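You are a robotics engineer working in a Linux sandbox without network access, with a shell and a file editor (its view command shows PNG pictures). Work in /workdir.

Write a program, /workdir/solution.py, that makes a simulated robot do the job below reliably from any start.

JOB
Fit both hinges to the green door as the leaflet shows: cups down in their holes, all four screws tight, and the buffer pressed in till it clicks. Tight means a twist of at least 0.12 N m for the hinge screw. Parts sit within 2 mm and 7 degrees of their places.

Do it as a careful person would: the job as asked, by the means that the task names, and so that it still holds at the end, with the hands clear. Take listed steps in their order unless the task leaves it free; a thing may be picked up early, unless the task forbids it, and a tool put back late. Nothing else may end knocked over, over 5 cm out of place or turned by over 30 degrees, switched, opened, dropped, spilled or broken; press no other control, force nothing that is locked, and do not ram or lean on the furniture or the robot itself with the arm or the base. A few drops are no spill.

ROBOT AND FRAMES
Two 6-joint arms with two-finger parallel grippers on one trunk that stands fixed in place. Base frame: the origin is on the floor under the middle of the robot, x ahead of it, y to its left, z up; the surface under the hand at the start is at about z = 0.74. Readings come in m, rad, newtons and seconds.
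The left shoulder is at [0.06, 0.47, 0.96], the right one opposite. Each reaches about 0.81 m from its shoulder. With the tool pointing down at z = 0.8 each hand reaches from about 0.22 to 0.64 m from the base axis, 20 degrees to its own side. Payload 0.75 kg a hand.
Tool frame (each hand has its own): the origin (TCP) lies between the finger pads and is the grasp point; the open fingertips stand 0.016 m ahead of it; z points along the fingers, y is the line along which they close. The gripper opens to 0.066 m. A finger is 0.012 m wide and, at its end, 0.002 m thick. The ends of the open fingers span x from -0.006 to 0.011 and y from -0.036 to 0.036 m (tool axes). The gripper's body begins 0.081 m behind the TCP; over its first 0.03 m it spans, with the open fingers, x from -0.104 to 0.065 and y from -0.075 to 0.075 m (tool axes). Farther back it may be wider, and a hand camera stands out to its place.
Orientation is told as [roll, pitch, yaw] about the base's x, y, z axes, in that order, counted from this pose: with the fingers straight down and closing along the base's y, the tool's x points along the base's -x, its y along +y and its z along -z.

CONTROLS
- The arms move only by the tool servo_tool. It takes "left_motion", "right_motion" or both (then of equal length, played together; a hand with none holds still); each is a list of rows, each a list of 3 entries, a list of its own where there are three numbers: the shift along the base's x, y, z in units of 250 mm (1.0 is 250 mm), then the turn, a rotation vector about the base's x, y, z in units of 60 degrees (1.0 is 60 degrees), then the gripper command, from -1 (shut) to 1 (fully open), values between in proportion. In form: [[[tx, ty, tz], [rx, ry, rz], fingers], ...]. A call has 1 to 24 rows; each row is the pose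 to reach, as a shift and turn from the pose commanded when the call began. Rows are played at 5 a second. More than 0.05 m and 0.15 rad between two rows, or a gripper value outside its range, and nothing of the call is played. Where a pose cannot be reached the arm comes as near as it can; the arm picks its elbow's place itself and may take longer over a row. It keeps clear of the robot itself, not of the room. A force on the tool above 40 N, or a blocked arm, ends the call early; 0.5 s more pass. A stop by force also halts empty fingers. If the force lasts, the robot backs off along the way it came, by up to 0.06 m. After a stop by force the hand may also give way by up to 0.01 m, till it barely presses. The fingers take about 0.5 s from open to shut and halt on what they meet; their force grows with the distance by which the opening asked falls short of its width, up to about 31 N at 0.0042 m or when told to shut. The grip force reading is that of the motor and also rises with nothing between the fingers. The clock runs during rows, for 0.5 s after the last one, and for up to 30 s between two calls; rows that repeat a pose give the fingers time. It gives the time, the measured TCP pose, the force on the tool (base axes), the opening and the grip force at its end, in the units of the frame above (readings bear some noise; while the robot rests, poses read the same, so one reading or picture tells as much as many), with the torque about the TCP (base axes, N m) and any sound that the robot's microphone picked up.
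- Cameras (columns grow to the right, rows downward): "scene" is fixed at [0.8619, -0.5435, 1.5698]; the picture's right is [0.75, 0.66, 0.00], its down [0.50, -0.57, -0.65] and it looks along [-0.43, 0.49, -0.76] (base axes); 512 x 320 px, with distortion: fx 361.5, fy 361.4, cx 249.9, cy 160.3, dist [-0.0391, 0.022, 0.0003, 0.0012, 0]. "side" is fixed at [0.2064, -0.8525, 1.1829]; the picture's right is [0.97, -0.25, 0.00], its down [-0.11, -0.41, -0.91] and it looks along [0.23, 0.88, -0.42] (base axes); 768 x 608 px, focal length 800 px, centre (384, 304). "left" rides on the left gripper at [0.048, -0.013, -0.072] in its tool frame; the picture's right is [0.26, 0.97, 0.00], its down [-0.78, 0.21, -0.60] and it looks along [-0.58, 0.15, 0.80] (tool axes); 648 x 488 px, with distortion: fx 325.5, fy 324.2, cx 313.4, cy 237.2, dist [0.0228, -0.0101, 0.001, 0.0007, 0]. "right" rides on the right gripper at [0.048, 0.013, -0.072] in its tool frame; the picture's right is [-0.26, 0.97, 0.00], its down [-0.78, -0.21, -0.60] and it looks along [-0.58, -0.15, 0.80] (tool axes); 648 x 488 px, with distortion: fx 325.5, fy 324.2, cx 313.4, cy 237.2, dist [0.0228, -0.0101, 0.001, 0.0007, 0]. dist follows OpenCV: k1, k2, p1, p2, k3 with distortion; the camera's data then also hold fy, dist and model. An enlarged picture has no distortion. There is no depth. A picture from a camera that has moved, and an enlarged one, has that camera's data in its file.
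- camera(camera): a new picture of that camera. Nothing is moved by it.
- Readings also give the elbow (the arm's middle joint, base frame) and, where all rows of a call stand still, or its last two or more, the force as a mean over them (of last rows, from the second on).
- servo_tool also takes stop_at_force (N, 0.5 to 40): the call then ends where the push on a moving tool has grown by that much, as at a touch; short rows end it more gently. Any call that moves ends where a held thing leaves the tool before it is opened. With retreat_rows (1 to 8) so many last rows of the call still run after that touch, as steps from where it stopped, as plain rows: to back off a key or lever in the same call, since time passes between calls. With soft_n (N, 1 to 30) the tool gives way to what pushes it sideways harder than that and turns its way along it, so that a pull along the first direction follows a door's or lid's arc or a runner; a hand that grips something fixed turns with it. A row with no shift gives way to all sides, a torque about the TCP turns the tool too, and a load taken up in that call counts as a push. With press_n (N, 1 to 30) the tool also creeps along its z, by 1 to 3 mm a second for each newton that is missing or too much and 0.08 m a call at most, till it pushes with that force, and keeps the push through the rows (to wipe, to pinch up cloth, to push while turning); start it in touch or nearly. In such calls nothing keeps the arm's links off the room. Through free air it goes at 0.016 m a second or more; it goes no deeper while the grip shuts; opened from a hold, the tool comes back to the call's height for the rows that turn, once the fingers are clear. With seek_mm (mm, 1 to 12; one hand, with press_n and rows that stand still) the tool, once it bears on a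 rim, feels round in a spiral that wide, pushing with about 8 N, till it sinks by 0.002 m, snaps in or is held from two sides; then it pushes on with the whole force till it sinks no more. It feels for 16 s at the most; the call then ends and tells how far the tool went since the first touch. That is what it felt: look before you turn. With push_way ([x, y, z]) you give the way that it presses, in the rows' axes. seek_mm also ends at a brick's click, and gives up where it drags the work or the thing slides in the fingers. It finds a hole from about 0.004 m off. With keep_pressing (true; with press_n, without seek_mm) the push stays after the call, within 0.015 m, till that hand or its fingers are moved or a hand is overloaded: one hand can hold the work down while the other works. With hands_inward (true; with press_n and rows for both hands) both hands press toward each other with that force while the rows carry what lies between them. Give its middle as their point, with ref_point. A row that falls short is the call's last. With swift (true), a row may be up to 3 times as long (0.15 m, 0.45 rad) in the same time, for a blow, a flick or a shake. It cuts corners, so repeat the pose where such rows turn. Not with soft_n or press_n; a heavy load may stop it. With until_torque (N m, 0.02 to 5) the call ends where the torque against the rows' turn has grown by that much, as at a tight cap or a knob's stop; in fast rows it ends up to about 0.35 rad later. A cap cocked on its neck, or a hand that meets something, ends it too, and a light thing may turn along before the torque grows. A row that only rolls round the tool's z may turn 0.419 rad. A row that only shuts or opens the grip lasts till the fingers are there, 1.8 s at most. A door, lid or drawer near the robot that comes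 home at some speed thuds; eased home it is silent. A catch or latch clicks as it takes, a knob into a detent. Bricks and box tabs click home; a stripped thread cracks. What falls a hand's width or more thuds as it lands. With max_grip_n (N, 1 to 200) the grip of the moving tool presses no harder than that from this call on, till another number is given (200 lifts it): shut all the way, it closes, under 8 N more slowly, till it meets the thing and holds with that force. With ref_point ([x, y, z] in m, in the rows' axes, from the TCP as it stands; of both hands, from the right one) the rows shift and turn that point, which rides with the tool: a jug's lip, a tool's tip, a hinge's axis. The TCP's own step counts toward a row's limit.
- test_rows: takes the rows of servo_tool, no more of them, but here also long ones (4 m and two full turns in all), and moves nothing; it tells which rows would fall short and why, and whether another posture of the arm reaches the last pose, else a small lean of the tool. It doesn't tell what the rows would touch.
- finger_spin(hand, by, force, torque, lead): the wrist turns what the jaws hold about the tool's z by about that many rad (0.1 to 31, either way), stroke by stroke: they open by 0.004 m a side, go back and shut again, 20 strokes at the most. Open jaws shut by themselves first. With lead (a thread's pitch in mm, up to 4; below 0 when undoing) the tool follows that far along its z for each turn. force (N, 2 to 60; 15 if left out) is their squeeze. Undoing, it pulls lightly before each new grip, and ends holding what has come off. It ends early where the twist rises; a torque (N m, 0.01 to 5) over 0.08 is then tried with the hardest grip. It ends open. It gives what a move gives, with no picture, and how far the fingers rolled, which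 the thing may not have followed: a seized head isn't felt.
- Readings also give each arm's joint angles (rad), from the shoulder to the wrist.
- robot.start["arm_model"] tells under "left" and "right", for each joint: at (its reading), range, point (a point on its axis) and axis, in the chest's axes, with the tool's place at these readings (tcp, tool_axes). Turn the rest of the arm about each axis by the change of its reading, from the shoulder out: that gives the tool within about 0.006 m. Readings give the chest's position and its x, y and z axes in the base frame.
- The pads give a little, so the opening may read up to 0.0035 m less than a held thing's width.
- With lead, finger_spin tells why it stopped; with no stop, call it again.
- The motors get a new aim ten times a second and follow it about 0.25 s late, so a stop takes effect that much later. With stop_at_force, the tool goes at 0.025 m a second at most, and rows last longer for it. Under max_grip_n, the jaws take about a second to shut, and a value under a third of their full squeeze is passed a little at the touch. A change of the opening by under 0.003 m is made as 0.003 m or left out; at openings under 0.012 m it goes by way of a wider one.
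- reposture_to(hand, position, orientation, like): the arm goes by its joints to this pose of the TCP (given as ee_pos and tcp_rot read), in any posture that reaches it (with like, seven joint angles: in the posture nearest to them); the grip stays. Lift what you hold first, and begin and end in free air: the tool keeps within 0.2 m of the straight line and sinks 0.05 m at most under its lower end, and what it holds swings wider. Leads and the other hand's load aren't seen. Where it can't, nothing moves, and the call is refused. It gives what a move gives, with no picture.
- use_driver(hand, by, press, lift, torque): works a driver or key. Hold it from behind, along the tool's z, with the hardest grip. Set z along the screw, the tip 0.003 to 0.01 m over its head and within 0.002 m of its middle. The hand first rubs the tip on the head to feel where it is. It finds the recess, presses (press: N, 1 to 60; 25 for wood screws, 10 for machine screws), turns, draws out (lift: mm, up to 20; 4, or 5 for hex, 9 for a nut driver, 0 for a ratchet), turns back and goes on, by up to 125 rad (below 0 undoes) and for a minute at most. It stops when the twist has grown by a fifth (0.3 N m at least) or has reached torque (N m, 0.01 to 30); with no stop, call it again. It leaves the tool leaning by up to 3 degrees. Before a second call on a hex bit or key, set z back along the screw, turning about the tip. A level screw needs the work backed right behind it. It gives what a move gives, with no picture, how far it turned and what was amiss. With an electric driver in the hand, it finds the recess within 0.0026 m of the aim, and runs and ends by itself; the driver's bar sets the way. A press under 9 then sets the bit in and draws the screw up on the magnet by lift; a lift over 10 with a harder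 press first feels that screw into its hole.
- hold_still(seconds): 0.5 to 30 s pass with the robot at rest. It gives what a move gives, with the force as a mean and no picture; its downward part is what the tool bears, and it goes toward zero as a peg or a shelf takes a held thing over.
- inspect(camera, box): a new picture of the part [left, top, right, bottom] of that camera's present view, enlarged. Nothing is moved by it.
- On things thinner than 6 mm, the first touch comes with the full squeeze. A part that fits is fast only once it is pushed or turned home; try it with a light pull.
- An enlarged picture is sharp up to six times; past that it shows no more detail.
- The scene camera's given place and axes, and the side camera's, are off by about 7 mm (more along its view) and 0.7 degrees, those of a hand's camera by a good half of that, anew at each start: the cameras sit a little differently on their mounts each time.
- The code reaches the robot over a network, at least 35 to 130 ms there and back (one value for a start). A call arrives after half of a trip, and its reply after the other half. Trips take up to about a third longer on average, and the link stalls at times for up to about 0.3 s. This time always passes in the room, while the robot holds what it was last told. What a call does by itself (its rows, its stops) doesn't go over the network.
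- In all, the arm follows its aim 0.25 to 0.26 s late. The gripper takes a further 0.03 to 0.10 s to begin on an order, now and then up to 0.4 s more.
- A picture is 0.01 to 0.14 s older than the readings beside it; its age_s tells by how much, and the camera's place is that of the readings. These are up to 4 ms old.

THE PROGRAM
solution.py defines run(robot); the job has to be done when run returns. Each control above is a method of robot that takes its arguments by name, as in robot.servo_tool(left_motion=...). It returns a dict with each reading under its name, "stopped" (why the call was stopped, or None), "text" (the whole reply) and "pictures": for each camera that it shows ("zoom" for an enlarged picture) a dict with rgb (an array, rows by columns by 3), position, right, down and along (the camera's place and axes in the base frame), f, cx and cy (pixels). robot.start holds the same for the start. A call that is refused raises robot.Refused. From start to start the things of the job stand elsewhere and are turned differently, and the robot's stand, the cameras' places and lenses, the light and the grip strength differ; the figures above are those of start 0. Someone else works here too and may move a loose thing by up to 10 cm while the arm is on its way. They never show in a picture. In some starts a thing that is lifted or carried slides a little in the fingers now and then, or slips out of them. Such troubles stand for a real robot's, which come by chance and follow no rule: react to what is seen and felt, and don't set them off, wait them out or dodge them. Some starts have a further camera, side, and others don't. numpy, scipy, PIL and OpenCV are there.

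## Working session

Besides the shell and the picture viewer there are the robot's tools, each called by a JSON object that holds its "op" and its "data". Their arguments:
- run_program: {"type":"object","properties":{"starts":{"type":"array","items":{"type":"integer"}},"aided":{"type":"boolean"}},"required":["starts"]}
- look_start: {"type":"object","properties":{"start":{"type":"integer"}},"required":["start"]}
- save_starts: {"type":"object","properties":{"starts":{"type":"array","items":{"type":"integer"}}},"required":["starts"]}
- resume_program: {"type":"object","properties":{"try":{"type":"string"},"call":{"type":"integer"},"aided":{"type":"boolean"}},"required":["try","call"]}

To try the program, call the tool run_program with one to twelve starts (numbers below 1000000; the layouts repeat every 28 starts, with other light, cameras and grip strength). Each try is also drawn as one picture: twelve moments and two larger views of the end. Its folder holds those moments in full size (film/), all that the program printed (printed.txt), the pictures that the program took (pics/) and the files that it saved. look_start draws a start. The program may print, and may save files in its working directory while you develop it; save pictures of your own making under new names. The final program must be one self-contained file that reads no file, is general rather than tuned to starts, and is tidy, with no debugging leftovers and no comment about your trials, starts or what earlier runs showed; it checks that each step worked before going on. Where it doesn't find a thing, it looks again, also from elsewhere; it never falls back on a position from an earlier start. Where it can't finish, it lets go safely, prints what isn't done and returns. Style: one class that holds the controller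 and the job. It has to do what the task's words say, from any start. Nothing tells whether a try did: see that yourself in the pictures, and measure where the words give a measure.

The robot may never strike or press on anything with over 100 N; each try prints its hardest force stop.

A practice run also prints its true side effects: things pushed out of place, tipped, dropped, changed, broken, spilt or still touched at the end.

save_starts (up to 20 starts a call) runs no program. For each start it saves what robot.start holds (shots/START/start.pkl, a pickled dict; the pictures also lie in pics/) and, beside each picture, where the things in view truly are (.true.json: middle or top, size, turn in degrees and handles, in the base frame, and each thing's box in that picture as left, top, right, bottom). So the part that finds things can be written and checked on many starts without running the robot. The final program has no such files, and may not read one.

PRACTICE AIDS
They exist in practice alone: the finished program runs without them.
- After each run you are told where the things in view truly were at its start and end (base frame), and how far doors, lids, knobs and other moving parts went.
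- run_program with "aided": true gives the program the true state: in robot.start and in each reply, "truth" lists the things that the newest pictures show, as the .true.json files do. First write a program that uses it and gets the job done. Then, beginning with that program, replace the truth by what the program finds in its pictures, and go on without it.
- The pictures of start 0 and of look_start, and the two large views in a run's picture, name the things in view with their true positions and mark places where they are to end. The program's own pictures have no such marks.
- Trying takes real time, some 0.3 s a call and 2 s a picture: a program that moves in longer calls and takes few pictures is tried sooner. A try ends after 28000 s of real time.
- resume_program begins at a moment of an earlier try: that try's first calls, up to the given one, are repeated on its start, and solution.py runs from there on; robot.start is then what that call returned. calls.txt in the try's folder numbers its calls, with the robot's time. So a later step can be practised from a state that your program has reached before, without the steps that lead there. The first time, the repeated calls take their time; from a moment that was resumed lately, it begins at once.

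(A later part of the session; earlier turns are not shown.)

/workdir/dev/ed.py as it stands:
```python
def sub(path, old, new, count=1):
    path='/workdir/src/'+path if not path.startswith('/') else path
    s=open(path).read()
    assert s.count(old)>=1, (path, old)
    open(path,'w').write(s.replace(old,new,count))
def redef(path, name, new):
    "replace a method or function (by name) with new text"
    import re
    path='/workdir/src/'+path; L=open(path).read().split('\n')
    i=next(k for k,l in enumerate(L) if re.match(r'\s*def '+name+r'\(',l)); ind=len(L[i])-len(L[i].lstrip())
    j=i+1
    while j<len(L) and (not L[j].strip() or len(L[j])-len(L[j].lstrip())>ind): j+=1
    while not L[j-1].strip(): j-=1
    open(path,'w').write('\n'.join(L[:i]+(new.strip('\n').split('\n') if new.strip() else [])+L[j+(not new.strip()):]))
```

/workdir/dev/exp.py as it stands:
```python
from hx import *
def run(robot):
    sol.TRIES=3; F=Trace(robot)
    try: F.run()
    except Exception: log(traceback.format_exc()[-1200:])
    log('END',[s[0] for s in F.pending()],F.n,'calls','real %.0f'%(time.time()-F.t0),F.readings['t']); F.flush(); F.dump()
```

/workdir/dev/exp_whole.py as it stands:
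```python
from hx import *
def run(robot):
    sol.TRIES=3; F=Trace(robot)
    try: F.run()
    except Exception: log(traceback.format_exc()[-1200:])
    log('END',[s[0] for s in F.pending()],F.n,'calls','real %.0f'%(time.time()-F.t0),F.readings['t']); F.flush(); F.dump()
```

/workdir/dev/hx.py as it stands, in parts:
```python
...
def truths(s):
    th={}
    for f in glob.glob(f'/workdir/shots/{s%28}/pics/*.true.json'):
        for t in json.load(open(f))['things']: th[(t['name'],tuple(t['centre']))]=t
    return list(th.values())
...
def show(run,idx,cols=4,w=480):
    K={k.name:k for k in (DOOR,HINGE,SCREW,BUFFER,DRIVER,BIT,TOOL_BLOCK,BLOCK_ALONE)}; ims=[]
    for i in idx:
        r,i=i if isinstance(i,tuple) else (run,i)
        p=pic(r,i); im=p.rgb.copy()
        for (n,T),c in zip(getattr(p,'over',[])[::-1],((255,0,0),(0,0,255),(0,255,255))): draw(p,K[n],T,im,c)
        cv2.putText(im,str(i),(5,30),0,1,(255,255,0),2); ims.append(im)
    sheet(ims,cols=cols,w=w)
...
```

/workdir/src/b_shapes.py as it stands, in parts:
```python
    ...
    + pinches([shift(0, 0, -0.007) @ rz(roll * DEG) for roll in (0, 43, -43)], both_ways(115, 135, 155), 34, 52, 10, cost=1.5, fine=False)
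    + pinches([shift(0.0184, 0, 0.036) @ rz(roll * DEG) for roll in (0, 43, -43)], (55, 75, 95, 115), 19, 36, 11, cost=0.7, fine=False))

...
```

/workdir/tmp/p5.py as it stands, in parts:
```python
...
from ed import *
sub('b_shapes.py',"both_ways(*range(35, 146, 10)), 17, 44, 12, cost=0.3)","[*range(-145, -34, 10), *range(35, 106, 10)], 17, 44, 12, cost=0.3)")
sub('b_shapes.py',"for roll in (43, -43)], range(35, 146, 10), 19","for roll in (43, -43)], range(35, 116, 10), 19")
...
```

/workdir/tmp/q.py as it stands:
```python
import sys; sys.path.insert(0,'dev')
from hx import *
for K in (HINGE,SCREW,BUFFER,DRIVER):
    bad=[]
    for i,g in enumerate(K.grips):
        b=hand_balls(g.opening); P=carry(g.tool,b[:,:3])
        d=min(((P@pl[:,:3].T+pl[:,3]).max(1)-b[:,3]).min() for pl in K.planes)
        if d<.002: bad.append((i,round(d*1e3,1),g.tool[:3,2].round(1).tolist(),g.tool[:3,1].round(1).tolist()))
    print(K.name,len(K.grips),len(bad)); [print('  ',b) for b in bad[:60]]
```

```bash
cd /workdir; python - <<'E'
import sys; sys.path.insert(0,'dev')
from ed import *
sub('b_shapes.py',"(55, 75, 95, 115), 19, 36","(55, 75, 90), 19, 36")
E
./build.sh; python tmp/q.py | grep -v '(0\.\|(1\.' | cut -c1-100; cp dev/exp_whole.py dev/exp.py; python - <<'E'
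import sys; sys.path.insert(0,'/workdir/dev')
from hx import *
for s in range(28):
    d=[t for t in truths(s) if t['name']=='wall unit door'][0]; print(s,d['centre'][:2],end='; ')
E
```

```text
hinge 224 38
   (171, np.float64(-0.0), [0.9, 0.0, 0.4], [0.0, 1.0, 0.0])
   (185, np.float64(-0.0), [-0.7, -0.6, 0.4], [0.7, -0.7, -0.0])
   (197, np.float64(-0.0), [-0.7, 0.6, 0.4], [-0.7, -0.7, -0.0])
screw 159 0
buffer 142 0
driver 56 0
0 [0.555, 0.0]; 1 [0.455, -0.1]; 2 [0.505, 0.1]; 3 [0.455, 0.1]; Traceback (most recent call last):
  File "<stdin>", line 4, in <module>
IndexError: list index out of range
```

{"op": "run_program", "data": {"starts": [4,29,31,37], "aided": true}}

```text
start 4: the program ran to its end; ended at 471 s after 161 calls; force stops 0; side effects: none; picture: runs/044_start4/film.png
truly, at the start (base frame, m): concealed hinge middle [0.515, 0.451, 0.783], turned -171.0 degrees; concealed hinge middle [0.767, 0.273, 0.783], turned 64.0 degrees; hinge screw middle [0.576, -0.331, 0.744], turned 92.0 degrees; hinge screw middle [0.345, -0.121, 0.744], turned 128.0 degrees; hinge screw middle [0.404, -0.451, 0.744], turned -171.0 degrees; hinge screw middle [0.359, -0.063, 0.744], turned 97.0 degrees; door buffer middle [0.448, -0.362, 0.748], turned -37.0 degrees; screw block middle [0.445, -0.3, 0.749], turned -90.0 degrees; cross screwdriver middle [0.659, -0.391, 0.841], turned -115.0 degrees; electric cross screwdriver middle [0.693, -0.315, 0.899], turned -115.0 degrees; way bar (green end pushed in: it drives in; red: o middle [0.689, -0.313, 0.848], slid to 0.005 (shut -0.005, open 0.005); electric cross screwdriver shaft middle [0.694, -0.315, 0.795], turned to -0.0 degrees (shut 0.0, open 360.0); tool block middle [0.676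, -0.354, 0.775], turned -115.0 degrees; hinge block middle [0.515, 0.31, 0.749], turned -90.0 degrees
truly, at the end (base frame, m): concealed hinge middle [0.515, 0.451, 0.783], turned -171.0 degrees; concealed hinge middle [0.767, 0.273, 0.783], turned 64.0 degrees; hinge screw middle [0.576, -0.331, 0.744], turned 92.0 degrees; hinge screw middle [0.345, -0.121, 0.744], turned 128.0 degrees; hinge screw middle [0.404, -0.451, 0.744], turned -171.0 degrees; hinge screw middle [0.359, -0.063, 0.744], turned 97.0 degrees; door buffer middle [0.448, -0.362, 0.748], turned -37.0 degrees; screw block middle [0.445, -0.3, 0.749], turned -90.0 degrees; hinge block middle [0.515, 0.31, 0.749], turned -90.0 degrees
truly, parts that move: way bar (green end pushed in: it drives in; red: o slides from -5 (shut) to 5 (open) mm: 5 at the start, 5 to 5 on the way, 5 at the end; electric cross screwdriver shaft turns from 0 (shut) to 360 (open) degrees: -0 at the start, -0 to -0 on the way, -0 at the end
not done: find the parts and the tools

start 29: the program ran to its end; ended at 1101 s after 565 calls; force stops 0; side effects: none; picture: runs/044_start29/film.png
truly, at the start (base frame, m): concealed hinge middle [0.563, 0.311, 0.783], turned 157.0 degrees; concealed hinge middle [0.339, 0.119, 0.772], turned 163.0 degrees; hinge screw middle [0.417, -0.512, 0.744], turned 36.0 degrees; hinge screw middle [0.303, -0.323, 0.744], turned 103.0 degrees; hinge screw middle [0.607, -0.325, 0.744], turned 101.0 degrees; hinge screw middle [0.299, -0.231, 0.744], turned 104.0 degrees; door buffer middle [0.277, -0.397, 0.748], turned -145.0 degrees; wall unit door middle [0.455, -0.1, 0.749], turned -90.0 degrees; electric cross screwdriver middle [0.609, -0.416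, 0.899], turned -105.0 degrees; cross screwdriver middle [0.589, -0.497, 0.841], turned -105.0 degrees; way bar (green end pushed in: it drives in; red: o middle [0.605, -0.415, 0.848], slid to 0.005 (shut -0.005, open 0.005); screw block middle [0.395, -0.4, 0.749], turned -90.0 degrees; electric cross screwdriver shaft middle [0.61, -0.416, 0.795], turned to -0.0 degrees (shut 0.0, open 360.0); hinge block middle [0.465, 0.21, 0.749], turned -90.0 degrees; tool block middle [0.599, -0.457, 0.775], turned -105.0 degrees
truly, at the end (base frame, m): concealed hinge middle [0.621, -0.113, 0.789], turned -109.0 degrees; concealed hinge middle [0.543, -0.329, 0.789], turned -112.0 degrees; hinge screw middle [0.539, -0.302, 0.755], turned 27.0 degrees; hinge screw middle [0.523, -0.348, 0.755], turned 139.0 degrees; hinge screw middle [0.601, -0.131, 0.755], turned 108.0 degrees; hinge screw middle [0.617, -0.086, 0.755], turned 107.0 degrees; door buffer middle [0.379, -0.148, 0.758], turned -139.0 degrees; screw block middle [0.38, -0.423, 0.749], turned -106.0 degrees; electric cross screwdriver middle [0.609, -0.418, 0.899], turned -123.0 degrees; cross screwdriver middle [0.589, -0.497, 0.841], turned -105.0 degrees; way bar (green end pushed in: it drives in; red: o middle [0.605, -0.414, 0.848], slid to 0.005 (shut -0.005, open 0.005)
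truly, parts that move: way bar (green end pushed in: it drives in; red: o slides from -5 (shut) to 5 (open) mm: 5 at the start, 5 to 5 on the way, 5 at the end; electric cross screwdriver shaft turns from 0 (shut) to 360 (open) degrees: -0 at the start, -8088.2 to -0 on the way, -8087.4 at the end
not done: see whether a buffer is in its hole
not done: press the buffer in

start 31: the program ran to its end; ended at 488 s after 207 calls; force stops 0; side effects: none; picture: runs/044_start31/film.png
truly, at the start (base frame, m): concealed hinge middle [0.485, 0.599, 0.762], turned 18.0 degrees; concealed hinge middle [0.584, 0.366, 0.783], turned -81.0 degrees; hinge screw middle [0.291, -0.088, 0.744], turned 142.0 degrees; hinge screw middle [0.278, -0.212, 0.744], turned 109.0 degrees; hinge screw middle [0.497, -0.183, 0.744], turned 178.0 degrees; hinge screw middle [0.321, -0.274, 0.744], turned 49.0 degrees; door buffer middle [0.297, -0.141, 0.748], turned 28.0 degrees; screw block middle [0.395, -0.2, 0.749], turned -90.0 degrees; wall unit door middle [0.455, 0.1, 0.749], turned -90.0 degrees; electric cross screwdriver middle [0.606, -0.193, 0.899], turned -98.0 degrees; way bar (green end pushed in: it drives in; red: o middle [0.601, -0.193, 0.848], slid to 0.005 (shut -0.005, open 0.005); hinge block middle [0.447, 0.451, 0.749], turned -96.0 degrees; cross screwdriver middle [0.596, -0.276, 0.841], turned -98.0 degrees; electric cross screwdriver shaft middle [0.607, -0.193, 0.795], turned to -0.0 degrees (shut 0.0, open 360.0); tool block middle [0.601, -0.235, 0.775], turned -98.0 degrees; leaflet middle [0.807, 0.095, 0.873], turned -94.0 degrees
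truly, at the end (base frame, m): concealed hinge middle [0.414, 0.15, 0.801], turned -134.0 degrees; concealed hinge middle [0.565, -0.015, 0.789], turned -90.0 degrees; hinge screw middle [0.278, -0.212, 0.744], turned 109.0 degrees; hinge screw middle [0.497, -0.183, 0.744], turned 178.0 degrees; hinge screw middle [0.321, -0.274, 0.744], turned 49.0 degrees; door buffer middle [0.297, -0.141, 0.748], turned 28.0 degrees; hinge block middle [0.447, 0.451, 0.749], turned -96.0 degrees; screw block middle [0.395, -0.2, 0.749], turned -90.0 degrees; cross screwdriver middle [0.596, -0.276, 0.841], turned -98.0 degrees
truly, parts that move: way bar (green end pushed in: it drives in; red: o slides from -5 (shut) to 5 (open) mm: 5 at the start, 5 to 5 on the way, 5 at the end; electric cross screwdriver shaft turns from 0 (shut) to 360 (open) degrees: -0 at the start, -0 to -0 on the way, -0 at the end
not done: fit hinge 2
not done: set screw 3
not done: set screw 4
not done: set screw 1
not done: set screw 2
not done: tighten screw 1
not done: tighten screw 2
not done: tighten screw 3
not done: tighten screw 4
not done: set the buffer
not done: press the buffer in

start 37: the program ran to its end; ended at 1296 s after 699 calls; force stops 0; side effects: none; picture: runs/044_start37/film.png
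truly, at the start (base frame, m): concealed hinge middle [0.367, 0.286, 0.783], turned 100.0 degrees; concealed hinge middle [0.511, 0.436, 0.783], turned 157.0 degrees; hinge screw middle [0.469, -0.432, 0.744], turned 95.0 degrees; hinge screw middle [0.401, -0.437, 0.744], turned -177.0 degrees; hinge screw middle [0.335, -0.115, 0.744], turned 168.0 degrees; hinge screw middle [0.513, -0.386, 0.744], turned -55.0 degrees; door buffer middle [0.421, -0.222, 0.748], turned 171.0 degrees; wall unit door middle [0.505, 0.0, 0.749], turned -90.0 degrees; screw block middle [0.445, -0.3, 0.749], turned -90.0 degrees; electric cross screwdriver middle [0.675, -0.316, 0.899], turned -84.0 degrees; way bar (green end pushed in: it drives in; red: o middle [0.67, -0.317, 0.848], slid to 0.005 (shut -0.005, open 0.005); hinge block middle [0.515, 0.31, 0.749], turned -90.0 degrees; cross screwdriver middle [0.684, -0.399, 0.841], turned -84.0 degrees; electric cross screwdriver shaft middle [0.676, -0.316, 0.795], turned to -0.0 degrees (shut 0.0, open 360.0); tool block middle [0.68, -0.358, 0.775], turned -84.0 degrees
truly, at the end (base frame, m): concealed hinge middle [0.606, -0.108, 0.789], turned -86.0 degrees; concealed hinge middle [0.594, 0.122, 0.789], turned -85.0 degrees; hinge screw middle [0.595, -0.132, 0.755], turned 87.0 degrees; hinge screw middle [0.592, -0.084, 0.755], turned 46.0 degrees; hinge screw middle [0.583, 0.097, 0.755], turned 20.0 degrees; hinge screw middle [0.58, 0.145, 0.755], turned -11.0 degrees; door buffer middle [0.385, -0.004, 0.758], turned -120.0 degrees; screw block middle [0.445, -0.3, 0.749], turned -90.0 degrees; hinge block middle [0.515, 0.31, 0.749], turned -90.0 degrees
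truly, parts that move: way bar (green end pushed in: it drives in; red: o slides from -5 (shut) to 5 (open) mm: 5 at the start, 5 to 5 on the way, 5 at the end; electric cross screwdriver shaft turns from 0 (shut) to 360 (open) degrees: -0 at the start, -13020.9 to -0 on the way, -13020.5 at the end
not done: see whether a buffer is in its hole
not done: press the buffer in
```

```bash
cd /workdir; grep -v ' dab' runs/044_start37/log.txt | cut -c1-190 | awk 'NR>0' | grep -n 'STEP\|FAIL\|END\|survey\|driver \|SHORT' | cut -c1-260; tail -42 runs/044_start37/log.txt | cut -c1-200
```

```text
1:  0 STEP find the parts and the tools g t=0 real=0
2: 29 spot driver d=[-7.5  3.5  0. ] axis 0.0 yaw 8.0 (tilt 0)
3: 47 SHORT ["left hand out of reach, approached as far as the arm can: row 3 (row 3: the arm can't take that pose from this posture; short by 0.008 m and 0.052 rad)"] [ 0.72  0.26  2.03 -0.02
5: 51 spot driver d=[-7.5  3.5  0. ] axis 0.0 yaw 4.0 (tilt 0)
6: 55 driver 0.91 block 0.94 driver d=[ 1.7  5.1 -1.5] axis 0.2 yaw 0.6 (tilt 0) block turn -0.5 pic 16
8: 76 survey ['no truth', 'screw block d=[0.5 2.6 0. ] axis 0.0 yaw 0.3 (tilt 0)', 'hinge d=[-5.   1.1  0.7] axis 0.3 yaw 0.7 (tilt 0)', 'hinge d=[-3.2 -0.2  0.4] axis 0.1 yaw 0.1 (tilt 0)', '
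9: 76 STEP fit hinge 1 fit_hinge t=204 real=165
21:115 SHORT ["right hand out of reach, approached as far as the arm can: row 12 (row 12: the arm can't take that pose from this posture; short by 0.015 m and 0.087 rad)"] [ 0.77  0.82  1.27  1
27:133 STEP fit hinge 2 fit_hinge t=304 real=250
36:163 STEP set screw 3 stand t=362 real=297
58:215 STEP set screw 4 stand t=464 real=396
130:297 FAIL the hole is not where it was
131:298 STEP find the door find_door t=600 real=587
133:301 STEP set screw 4 stand t=610 real=599
154:322 STEP set screw 1 stand t=643 real=652
161:339 FAIL the door is not where it was
162:340 STEP find the door find_door t=682 real=686
164:343 STEP set screw 1 stand t=692 real=698
182:362 STEP set screw 2 stand t=722 real=742
197:385 STEP tighten screw 1 drive t=758 real=785
198:385 grip driver right fine z [ 1.    0.   -0.09] x [0.1 0.  1. ] q [ 0.5  0.7  1.9  0.7 -1.   2.8]
199:390 refine driver True 0.68 pic 104
212:412 FAIL the screw has not gone down
213:413 STEP tighten screw 1 drive t=807 real=844
223:433 STEP tighten screw 2 drive t=834 real=892
227:440 FAIL the screw is not seen under the bit
228:441 STEP find the door find_door t=844 real=904
230:445 STEP see whether a screw is in its hole look_again t=859 real=920
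232:455 refine driver True 0.81 pic 118
236:457 STEP tighten screw 2 drive t=881 real=942
237:457 grip driver right fine z [ 1.    0.   -0.09] x [0.1 0.  1. ] q [ 0.7  0.5  1.6 -0.   0.9  0.3]
238:459 refine driver True 0.83 pic 120
251:483 STEP tighten screw 3 drive t=922 real=998
261:499 STEP tighten screw 4 drive t=944 real=1034
262:500 FAIL the right arm was stopped: stopped in row 6 (right hand): the arm was blocked; the commanded pose is now the measured one
263:501 STEP tighten screw 4 drive t=948 real=1041
267:513 refine driver True 0.71 pic 130
269:513 grip driver left fine z [ 0.91  0.   -0.42] x [0.4 0.  0.9] q [ 1.   0.8  1.2 -0.2  0.8  0.4]
270:517 refine driver True 0.74 pic 131
283:543 STEP put the driver back stow_driver t=1018 real=1124
285:553 refine driver True 0.74 pic 137
287:553 grip driver right fine z [ 1.    0.   -0.09] x [0.1 0.  1. ] q [ 0.9  0.8  1.1 -0.1  1.3  2. ]
288:556 refine driver True 0.78 pic 138
292:578 refine driver True 0.57 pic 142
293:578 STEP set the buffer stand t=1085 real=1197
319:627 STEP see whether a buffer is in its hole look_again t=1170 real=1289
324:631 STEP press the buffer in press_buffer t=1175 real=1295
337:646 STEP see whether a buffer is in its hole look_again t=1203 real=1328
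346:652 STEP press the buffer in press_buffer t=1210 real=1337
359:669 STEP see whether a buffer is in its hole look_again t=1242 real=1371
374:680 STEP press the buffer in press_buffer t=1259 real=1390
387:697 STEP see whether a buffer is in its hole park t=1289 real=1421
388:697 STEP see whether a buffer is in its hole park t=1289 real=1421
389:END ['see whether a buffer is in its hole', 'press the buffer in'] 699 calls real 1424 1295.8
662    bear 27 sank -0.0 [0.9 0.1 1.5] F [0.2, -0.7, 16.1] [] snap
663    bear 32 sank -0.0 [1.1 0.1 1.5] F [-0.4, 0.9, 19.8] [] snap
664    bear 37 sank -0.0 [1.2 0.2 1.5] F [1.6, 1.6, 26.4] [] snap
665    bear 42 sank -0.1 [1.  0.1 1.6] F [0.4, -1.4, 25.5] [] snap
666    bear 47 sank 0.1 [1.2 0.1 1.5] F [1.5, 1.2, 33.9] [] snap
667    bear 52 sank -0.1 [1.1 0.  1.7] F [-0.8, -1.5, 33.2] [] snap
668    bear 0 sank 0.1 [-0.1 -1.   1.5] F [-0.8, -3.1, -0.2] [] snap
669 STEP see whether a buffer is in its hole look_again t=1242 real=1371
672 door True 0.85 [490.3   6.6] 3.06 pic 161
672 stands False 0.10 [1.  1.7] [ 0.1 -0.1 -1. ] ([0.385, -0.004, 0.758], 0) pic 161
673 door True 0.85 [490.3   6.8] 3.06 pic 162
673 stands False 0.09 [-0.7 -2.1] [-0.1  0.   1.4] ([0.385, -0.004, 0.758], 0) pic 162
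674 door True 0.85 [490.3   6.8] 3.06 pic 163
674 stands False 0.05 [ 3.4 -2.7] [-0.2 -0.2  0.7] ([0.385, -0.004, 0.758], 0) pic 163
675 door True 0.85 [490.3   7. ] 3.07 pic 164
675 stands False 0.00 [0.  0.1] [ 0. -0. -0.] ([0.385, -0.004, 0.758], 0) pic 164
678 door True 0.89 [489.4   9.8] 3.62 pic 165
678 stands False 0.07 [ 0.1 -0.3] [-0.  -0.  -0.3] ([0.385, -0.004, 0.758], 0) pic 165
679 door True 0.89 [489.5   9.8] 3.67 pic 166
679 stands False 0.03 [-0.3  0.3] [0.  0.  0.1] ([0.385, -0.004, 0.758], 0) pic 166
680 door True 0.89 [489.3  10. ] 3.68 pic 167
680 stands True 0.55 [13.  -1.9] [-0.1 -0.8 -0.2] ([0.385, -0.004, 0.758], 0) pic 167
680 STEP press the buffer in press_buffer t=1259 real=1390
681    shut w 0.0
682    shut w 0.0
683    dab [-0.7  1.6 -0.8] deep 0 
684    dab [-0.3 -0.3  1.5] deep 0 
685    dab [-0.5 -0.6  0.2] deep 0 
686    dab [ 0.6  0.1 -0.8] deep 0.002 
687    bear 12 sank 0.1 [ 0.6  0.  -0.9] F [-0.2, -0.1, 5.7] [] snap
688    bear 17 sank 0.0 [ 0.8  0.2 -0.9] F [0.4, 1.8, 12.0] [] snap
689    bear 22 sank 0.0 [ 0.6  0.  -0.9] F [-1.2, -1.7, 12.5] [] snap
690    bear 27 sank 0.0 [ 0.8  0.1 -1. ] F [-0.8, 0.7, 18.0] [] snap
691    bear 32 sank -0.0 [ 0.7  0.  -0.9] F [-1.2, -2.5, 19.3] [] snap
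692    bear 37 sank 0.0 [ 0.8  0.  -0.9] F [2.5, 1.7, 26.5] [] snap
693    bear 42 sank 0.0 [ 0.9  0.1 -1. ] F [0.7, 1.3, 30.1] [] snap
694    bear 47 sank -0.0 [ 1.   0.1 -0.9] F [-0.4, 0.7, 33.4] [] snap
695    bear 52 sank -0.0 [ 1.   0.1 -0.9] F [-0.1, 0.5, 36.5] [] snap
696    bear 0 sank -0.2 [-0.  -0.8 -0.7] F [-1.5, -2.9, -0.2] [] snap
697 STEP see whether a buffer is in its hole park t=1289 real=1421
697 STEP see whether a buffer is in its hole park t=1289 real=1421
END ['see whether a buffer is in its hole', 'press the buffer in'] 699 calls real 1424 1295.8
```

```bash
cd /workdir; cat runs/044_start4/log.txt | cut -c1-200 | head -50; echo; grep -v ' dab' runs/044_start31/log.txt | cut -c1-220
```

```text
  0 STEP find the parts and the tools g t=0 real=0
 30 spot driver d=[29.5 32.5  0. ] axis 0.0 yaw -0.3 (tilt 0)
 41 SHORT ["right hand out of reach, approached as far as the arm can: row 14 (row 14: the arm can't take that pose from this posture; short by 0.003 m and 0.017 rad)"] [ 0.39 -0.11  2.26 -0.92 -0.   
 42 take_aim False
 53 FAIL the electric driver is not in sight
 54 STEP find the parts and the tools g t=159 real=115
 85 spot driver d=[29.5 32.5  0. ] axis 0.0 yaw -0.3 (tilt 0)
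107 FAIL the electric driver is not in sight
108 STEP find the parts and the tools g t=318 real=231
138 spot driver d=[29.5 32.5  0. ] axis 0.0 yaw -0.3 (tilt 0)
158 FAIL the electric driver is not in sight
159 STEP find the parts and the tools park t=464 real=332
161 STEP find the parts and the tools park t=470 real=336
END ['find the parts and the tools'] 161 calls real 336 470.5

  0 STEP find the parts and the tools g t=0 real=0
 29 spot driver d=[-13.5   0.5   0. ] axis 0.0 yaw 4.6 (tilt 0)
 50 spot driver d=[-13.5   0.5   0. ] axis 0.0 yaw 4.6 (tilt 0)
 53 driver 0.61 block 0.89 driver d=[-4.7 -3.2 -5.2] axis 0.5 yaw -1.3 (tilt 0) block turn 1.3 pic 16
 54 SHORT ["left hand out of reach, approached as far as the arm can: row 11 (row 11: the arm can't take that pose from this posture; short by 0.006 m and 0.035 rad)"] [ 0.6   0.63  1.17 -1.32  0.01 -2.13]
 55 take_aim False
 73 survey ['hinge block d=[-4.2 -1.5  0. ] axis 0.0 yaw 179.5 (tilt 0)', 'screw block d=[-7.9  1.7 -0. ] axis 0.0 yaw -0.2 (tilt 0)', 'hinge d=[-5.8 -0.2  0.2] axis 0.3 yaw -0.2 (tilt 0)', 'hinge d=[-5.  -0.5 -1.1] axis
 73 STEP fit hinge 1 fit_hinge t=215 real=175
 73 grip hinge left fine z [ 0.09  0.   -1.  ] x [-1.   0.  -0.1] q [ 0.2  0.7  1.2 -0.   1.2  0.4]
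 78 refine hinge True 0.68 pic 24
 83    shut w 17.2
 85 hold True 0.77 w 17.2 [-0.1 -0.2 -0.8] [-0.1  0.2  0.5] pic 25
 88 hold True 0.71 w 17.2 [-0.  -0.3 -0.9] [-0.2  0.4  0.6] pic 26
 95 refine hinge True 0.80 pic 27
 95 set down
 95 grip hinge right fine z [ 0.91  0.   -0.42] x [-0.4  0.  -0.9] q [ 1.   0.5  2.  -0.3 -0.5  0.2]
102 refine hinge True 0.71 pic 28
107    shut w 17.2
109 hold True 0.68 w 17.2 [-0.2 -1.2  1.3] [-1.1  0.4  0.7] pic 29
112 hold True 0.80 w 17.2 [0.2 0.3 1.2] [-0.9  0.4  0.1] pic 30
114 door True 0.97 [451.3 101.4] -0.39 pic 31
127 door True 1.00 [449.2 101.2] -0.24 pic 32
127 seated True 0.73 [-0.2 -0.6 -0.6] [ 0.  -0.6  0.6] [([0.485, 0.599, 0.762], 18.0, 90), ([0.565, -0.015, 0.789], -90.0, 0), ([0.455, 0.1, 0.749], -90.0, 0)]
127 STEP fit hinge 2 fit_hinge t=317 real=262
127 grip hinge left rough z [ 0.73 -0.68 -0.09] x [-0.1  0.1 -1. ] q [-0.4  0.5  1.7  0.1  1.   1.4]
132 refine hinge True 0.76 pic 33
138    shut w 22.2
140 hold True 0.93 w 22.2 [-0.3  1.5  0.4] [-0.9  0.3 -0.4] pic 34
143 hold True 0.86 w 22.2 [-0.4  1.4  0.4] [-1.1  0.4  0.2] pic 35
150 refine hinge True 0.79 pic 36
150 set down
150 grip hinge left fine z [ 0.97  0.   -0.26] x [-0.3  0.  -1. ] q [ 0.9  0.5  2.3  1.  -1.1 -0.3]
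152 refine hinge True 0.70 pic 37
157    shut w 17.2
159 hold True 0.84 w 17.2 [0.3 0.3 0. ] [-0.5  0.2 -1.7] pic 38
161 hold True 0.94 w 17.2 [0.4 0.5 0.1] [-0.5  0.3 -1.9] pic 39
162 door False 0.00 [449.2 100.6] -0.24 pic 40
162 FAIL the door is not where it was
163 STEP find the door find_door t=387 real=322
168 door True 0.92 [447.7 100.9] -0.20 pic 41
168 STEP fit hinge 2 fit_hinge t=399 real=336
173 hold True 0.93 w 17.2 [ 0.5  0.5 -0. ] [-0.3  0.3 -2.1] pic 42
174 door False 0.00 [447.7 100.9] -0.20 pic 43
174 FAIL the door is not where it was
175 STEP find the door find_door t=415 real=353
180 door True 0.92 [447.8 100.9] -0.18 pic 44
180 STEP fit hinge 2 fit_hinge t=428 real=366
185 hold True 0.91 w 17.2 [ 0.6  0.6 -0.1] [-0.4  0.3 -2.1] pic 45
186 door False 0.00 [447.8 100.9] -0.18 pic 46
186 FAIL the door is not where it was
187 STEP find the door find_door t=443 real=382
192 door True 0.92 [448.  100.8] -0.21 pic 47
192 STEP fit hinge 2 set_aside t=456 real=395
197 hold True 0.88 w 17.2 [ 0.7  0.2 -0.1] [-0.6  0.4 -1.9] pic 48
204 refine hinge True 0.78 pic 49
204 set down
204 STEP fit hinge 2 park t=479 real=417
207 STEP fit hinge 2 park t=488 real=422
END ['fit hinge 2', 'set screw 3', 'set screw 4', 'set screw 1', 'set screw 2', 'tighten screw 1', 'tighten screw 2', 'tighten screw 3', 'tighten screw 4', 'set the buffer', 'press the buffer in'] 207 calls real 422 488.
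```

```bash
cd /workdir; sed -n '58,160p' runs/044_start37/log.txt | grep -v ' dab' | cut -c1-150; sed -n '197,336p' runs/044_start37/log.txt | grep -v ' dab' | cut -c1-150
```

```text
163 seated True 0.66 [ 0.4 -0.5 -0.5] [ 0.5  0.4 -0.1] [([0.615, -0.115, 0.789], -89.0, 0), ([0.615, 0.114, 0.789], -91.0, 0), ([0.505, 0.0, 0.749], -
163 STEP set screw 3 stand t=362 real=297
163 grip screw right fine z [ 0.88  0.   -0.47] x [-0.5  0.  -0.9] q [0.9 0.8 1.3 0.1 1.3 0.2]
169 refine screw True 0.70 pic 39
174    shut w 9.5
176 hold True 0.55 w 9.5 [ 0.5 -0.4  0. ] [ 1.5  0.2 -1.2] pic 40
179 hold True 0.60 w 9.5 [ 1.6 -0.1 -0.6] [ 1.4  0.5 -1.1] pic 41
186 refine screw True 0.65 pic 42
186 set down
186 grip screw left fine z [ 0.53  0.   -0.85] x [-0.8  0.  -0.5] q [ 1.2  0.8  1.4 -1.1  0.6 -1.5]
193 refine screw True 0.82 pic 43
198    shut w 9.5
200 hold True 0.63 w 9.5 [-0.9 -1.9  0.6] [-0.6 -0.1 -0.5] pic 44
203 hold True 0.66 w 9.5 [-1.7 -3.5  1.1] [-0.4 -0.3 -0.4] pic 45
204 door True 0.73 [503.7   2.2] -0.23 pic 46
209 hold True 0.65 w 9.5 [-2.  -5.1  1.5] [-0.4 -0.3 -0.3] pic 47
209 door True 0.66 [503.9   2. ] -0.17 pic 47
209 tip [-0.8  0.9  7.2] ([0.602, 0.091, 0.773], 4)
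211 hold True 0.47 w 9.5 [-1.5 -6.3  1.1] [-1.1 -0.3 -0.4] pic 48
211 door True 0.66 [503.8   1.8] -0.07 pic 48
211 tip [-0.2  0.2 -0.5] ([0.603, 0.091, 0.766], 0)
215 door True 0.74 [505.9   0.7] 0.76 pic 49
215 stands True 0.92 [0.4 0.2] [-0.1 -0.  -1.1] ([0.602, 0.091, 0.766], 0) pic 49
215 STEP set screw 4 stand t=464 real=396
215 grip screw right rough z [ 0.97  0.   -0.23] x [0.2 0.  1. ] q [0.2 0.6 1.6 0.  1.  0.3]
220 refine screw True 0.95 pic 50
224    shut w 9.5
226 hold True 0.95 w 9.5 [ 0.1  1.4 -4.6] [-0.3  0.9 -1.3] pic 51
228 hold True 0.87 w 9.5 [ 0.2  1.6 -4.9] [-0.3  0.9 -1.2] pic 52
235 refine screw True 0.87 pic 53
235 set down
235 grip screw left fine z [ 0.53  0.   -0.85] x [-0.8  0.  -0.5] q [ 1.2  0.8  1.4 -1.1  0.6 -1.5]
241 refine screw True 0.80 pic 54
246    shut w 9.5
248 hold False 0.23 w 9.5 [ 0. -0.  0.] [-1.6  0.  -0.9] pic 55
251 hold False 0.25 w 9.5 [ 0. -0.  0.] [-1.6  0.  -0.9] pic 56
252 door True 0.70 [506.1  -1.2] 1.19 pic 57
257 hold True 0.35 w 9.5 [-0.8  1.5  0.4] [-0.3  0.  -0.8] pic 58
257 door True 0.73 [506.1  -1.3] 1.20 pic 58
257 tip [-0.7  1.9  7.4] ([0.603, 0.138, 0.771], 4)
259 hold True 0.47 w 9.5 [-1.6 -0.2  0.9] [ 0.4 -0.2 -0.6] pic 59
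259 door True 0.56 [506.1  -1.8] 1.27 pic 59
259 tip [2.6 0.2 3.7] ([0.605, 0.136, 0.769], 3)
261 hold True 0.56 w 9.5 [-0.5 -3.8 -0.1] [-0.5 -0.5 -0.4] pic 60
261 door True 0.59 [504.5  -1.3] 1.52 pic 60
261 tip [ 3.1 -3.2  4.5] ([0.604, 0.134, 0.769], 1)
266 hold True 0.51 w 9.5 [-1.3 -5.1  0.3] [-0.7 -0.7 -0.3] pic 61
266 door True 0.65 [504.7  -1.7] 1.84 pic 61
266 tip [ 1.1 -0.5  8.7] ([0.602, 0.136, 0.773], 3)
268 hold True 0.53 w 9.5 [-2.3 -5.1  1. ] [-0.7 -0.8 -0.1] pic 62
268 door True 0.64 [505.   -1.9] 2.01 pic 62
268 tip [ 1.2 -1.8  4.1] ([0.602, 0.135, 0.769], 4)
270 hold True 0.65 w 9.5 [-2.6 -5.3  1.1] [-0.7 -0.8 -0.1] pic 63
270 door True 0.41 [504.4  -2.1] 1.96 pic 63
270 tip [1.4 0.7 3.6] ([0.601, 0.138, 0.769], 5)
272 hold True 0.66 w 9.5 [-3.  -6.   1.3] [-0.9 -1.   0. ] pic 64
272 door False 0.36 [504.4  -2.1] 1.96 pic 64
272 door True 0.53 [510.5  -6.2] 4.79 pic 64
272 tip [3.  0.4 4. ] ([0.602, 0.138, 0.769], 4)
274 hold True 0.61 w 9.5 [-3.1 -5.9  1.4] [-0.9 -0.9  0. ] pic 65
274 door True 0.55 [511.2  -6.7] 4.96 pic 65
274 tip [-0.2  2.4  3.7] ([0.599, 0.139, 0.768], 5)
276 hold True 0.48 w 9.5 [-3.7 -5.9  1.7] [-1.  -0.9  0. ] pic 66
276 door True 0.49 [512.   -6.1] 4.93 pic 66
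276 tip [-2.   1.4  1.4] ([0.598, 0.139, 0.766], 0)
278 hold True 0.62 w 9.5 [-4.9 -7.4  2.5] [-1.1 -0.9  0.1] pic 67
278 door False 0.00 [512.   -6.1] 4.93 pic 67
278 door True 0.73 [503.8  -1. ] 2.80 pic 67
278 tip [-1.3  0.5  0.9] ([0.596, 0.14, 0.766], 0)
298 STEP find the door find_door t=600 real=587
301 door True 0.79 [495.1   3.3] 2.85 pic 76
301 STEP set screw 4 stand t=610 real=599
304 hold True 0.50 w 9.5 [-14.9 -13.1   4. ] [-3.5  0.2 -0.4] pic 77
305 door True 0.61 [496.2   2.8] 2.95 pic 78
310 hold True 0.46 w 9.5 [-15.5 -13.6   4.3] [-3.5  0.2 -0.4] pic 79
310 door True 0.53 [497.1   1.9] 3.25 pic 79
310 tip [ 0.6 -0.8  6.8] ([0.589, 0.144, 0.773], 14)
312 hold True 0.54 w 9.5 [-15.5 -13.9   4.1] [-3.5  0.2 -0.4] pic 80
312 door True 0.59 [498.4   0.9] 3.59 pic 80
312 tip [ 0.9 -0.7  2.7] ([0.59, 0.144, 0.769], 13)
313    bear 6 sank -0.1 [-2.2  1.8  2.6] F [-0.7, 0.5, 1.5] [] None
314 hold True 0.55 w 9.5 [-15.3 -14.    3.9] [-3.5  0.3 -0.4] pic 81
314 door True 0.61 [498.9   0.7] 3.89 pic 81
314 tip [-1.3  1.1  3. ] ([0.588, 0.146, 0.769], 14)
316 hold True 0.52 w 9.5 [-15.2 -14.3   3.7] [-3.5  0.3 -0.5] pic 82
316 door True 0.66 [500.    0.2] 4.23 pic 82
316 tip [-1.7  1.2  2.9] ([0.587, 0.146, 0.768], 14)
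318 hold True 0.74 w 9.8 [-13.7 -13.9   3.9] [-4.3  0.1 -0.5] pic 83
318 door True 0.71 [499.8  -1.1] 4.34 pic 83
318 tip [-0.   0.2 -0.4] ([0.588, 0.143, 0.766], 0)
322 door True 0.73 [499.1  -0.5] 4.51 pic 84
322 stands True 0.87 [0.4 0.9] [ 0.   0.  -0.4] ([0.587, 0.144, 0.766], 0) pic 84
322 STEP set screw 1 stand t=643 real=652
322 grip screw right fine z [ 0.53  0.   -0.85] x [-0.8  0.  -0.5] q [-0.3  0.5  2.3  1.6  0.7  0.6]
328 refine screw True 0.71 pic 85
333    shut w 9.5
335 hold True 0.76 w 9.5 [-3.2 -2.2  1. ] [-0.7  0.5 -0.4] pic 86
338 hold True 0.81 w 9.5 [-2.9 -2.5  0.7] [-0.7  0.6 -0.2] pic 87
339 door False 0.15 [499.1  -0.5] 4.51 pic 88
339 FAIL the door is not where it was
340 STEP find the door find_door t=682 real=686
343 door True 0.79 [494.    2.7] 2.95 pic 89
343 STEP set screw 1 stand t=692 real=698
346 hold True 0.73 w 9.5 [-2.7 -2.6  0.6] [-0.7  0.6 -0.2] pic 90
347 door True 0.68 [494.7   4. ] 2.91 pic 91
352 hold True 0.71 w 9.5 [-2.3 -4.2  0.4] [-0.6  0.6 -0.1] pic 92
352 door True 0.65 [494.9   4.3] 2.74 pic 92
352 tip [-0.3  1.2  7.7] ([0.599, -0.133, 0.774], 2)
354 hold True 0.68 w 9.5 [-2.3 -4.   0.5] [-0.6  0.6 -0.1] pic 93
354 door True 0.67 [495.4   4.8] 2.61 pic 93
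354 tip [ 1.2 -0.   2.5] ([0.601, -0.134, 0.769], 3)
355    bear 6 sank 0.9 [-1.5 -1.2  2. ] F [-3.7, -3.2, 2.1] [] None
356 hold True 0.72 w 9.5 [-2.9 -2.1  0.9] [-0.6  0.5 -0.1] pic 94
356 door True 0.73 [496.6   4.9] 2.38 pic 94
356 tip [-1.5 -0.7  1.8] ([0.599, -0.135, 0.768], 4)
358 hold True 0.66 w 9.5 [-3.2 -2.4  1.1] [-0.7  0.6  0. ] pic 95
358 door True 0.61 [496.8   5. ] 2.56 pic 95
358 tip [ 0.2  0.3 -0.4] ([0.601, -0.134, 0.766], 1)
362 door True 0.71 [497.5   5.4] 2.42 pic 96
362 stands True 0.96 [-0.8  0.3] [-0.   0.2 -0.5] ([0.601, -0.133, 0.766], 0) pic 96
362 STEP set screw 2 stand t=722 real=742
362 grip screw right fine z [ 0.73  0.   -0.68] x [-0.7  0.  -0.7] q [ 0.3  0.6  1.7 -0.3  1.3 -0.4]
364 refine screw True 0.88 pic 97
368    shut w 9.5
370 hold True 0.68 w 9.5 [-0.2  0.3  0.1] [0.5 0.4 0.8] pic 98
373 hold True 0.70 w 9.5 [ 0.   0.7 -0.2] [0.4 0.5 0.9] pic 99
374 door True 0.60 [495.8   3.3] 3.38 pic 100
379 hold True 0.63 w 9.5 [ 0.3  0.9 -0.5] [0.4 0.5 1. ] pic 101
379 door True 0.61 [496.   3.] 3.60 pic 101
379 tip [-0.5 -0.   7.6] ([0.599, -0.086, 0.774], 1)
381 hold True 0.53 w 9.5 [ 0.   1.7 -0.2] [0.4 0.5 1. ] pic 102
381 door True 0.59 [495.3   3. ] 3.73 pic 102
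381 tip [ 0.3  0.3 -0.7] ([0.599, -0.086, 0.766], 0)
385 door True 0.64 [495.1   2.2] 3.96 pic 103
385 stands True 0.86 [-0.6  0.8] [ 0.1  0.4 -0.5] ([0.599, -0.086, 0.766], 0) pic 103
385 STEP tighten screw 1 drive t=758 real=785
385 grip driver right fine z [ 1.    0.   -0.09] x [0.1 0.  1. ] q [ 0.5  0.7  1.9  0.7 -1.   2.8]
390 refine driver True 0.68 pic 104
394    shut w 44.2
396 hold True 0.50 w 44.0 [2.4 1.2 1.3] [-1.4  2.   0.7] pic 105
398 hold True 0.52 w 44.0 [3.2 0.9 0.8] [-1.5  2.3  0.4] pic 106
401 aim True bit 0.44 screw 0.73 [ 0.8  4.4 16.1] pic 107
403 aim True bit 0.55 screw 0.70 [1.1 0.4 8.8] pic 108
405    bear 14 sank 0.0 [-0.9  2.1 -1. ] F [0.6, 1.6, 3.9] [] None
406    bear 18 sank -0.1 [-1.3  3.4 -0.9] F [1.5, 3.0, 6.1] [] None
407    bear 22 sank 16.9 [-11.   -0.9 -17.7] F [1.2, 0.8, 3.3] [] None
408    bear 26 sank 0.3 [ -5.6   5.4 -18. ] F [-0.1, 1.7, 11.9] [] None
409    bear 30 sank 0.0 [ -6.7   9.3 -18. ] F [0.4, 1.5, 16.9] [] None
410    bear 30 sank -0.1 [ -7.2   9.8 -17.9] F [0.9, 2.3, 14.6] [] None
411    bear 0 sank 0.0 [ -4.7   5.3 -18. ] F [-0.5, 0.6, -4.1] [] None
412 FAIL the screw has not gone down
413 STEP tighten screw 1 drive t=807 real=844
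415 hold True 0.57 w 43.1 [ 4.6 -1.5  0.8] [ 0.4  2.  -0.4] pic 109
417 hold True 0.61 w 43.1 [ 5.7 -1.5  0.8] [ 0.7  1.8 -0.4] pic 110
420 aim True bit 0.72 screw 0.67 [-0.6  1.  18.6] pic 111
423 aim True bit 0.67 screw 0.72 [ 0.4 -0.1 10. ] pic 112
428    bear 14 sank 1.7 [-3.9  1.1  5.2] F [4.4, 3.1, 3.4] [] None
429    bear 18 sank 2.4 [-6.6  1.1  2.8] F [4.3, 4.4, 6.2] [] None
430    bear 22 sank 3.2 [-7.5  0.9 -0.4] F [2.2, 0.9, 7.7] [] None
431    bear 26 sank 1.3 [-6.3  0.9 -1.7] F [-0.6, -1.8, 13.7] ['heard: click'] click
432    bear 0 sank -0.1 [-6.5  1.2 -1.6] F [0.0, -0.4, -1.3] [] click
433 STEP tighten screw 2 drive t=834 real=892
435 hold True 0.77 w 42.0 [ 3.6  2.  -1. ] [ 0.4  0.6 -0.3] pic 113
437 hold True 0.74 w 42.0 [ 3.2  2.2 -1. ] [ 0.2  0.6 -0.2] pic 114
440 aim False bit 0.87 screw 0.13 [ 1.3 -0.6 19.3] pic 115
440 FAIL the screw is not seen under the bit
441 STEP find the door find_door t=844 real=904
445 door True 0.80 [493.2   1.6] 2.68 pic 116
445 STEP see whether a screw is in its hole look_again t=859 real=920
448 hold True 0.77 w 41.7 [ 2.8  2.6 -0.8] [-0.2  0.6 -0.2] pic 117
455 refine driver True 0.81 pic 118
```

```bash
cd /workdir/dev; python -c "
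from hx import *
show('044_start31',[39,40,43,('044_start37',158),('044_start37',163),('044_start37',166),('044_start37',167),('044_start37',157)],4,400)"
```

```text
(no output)
```

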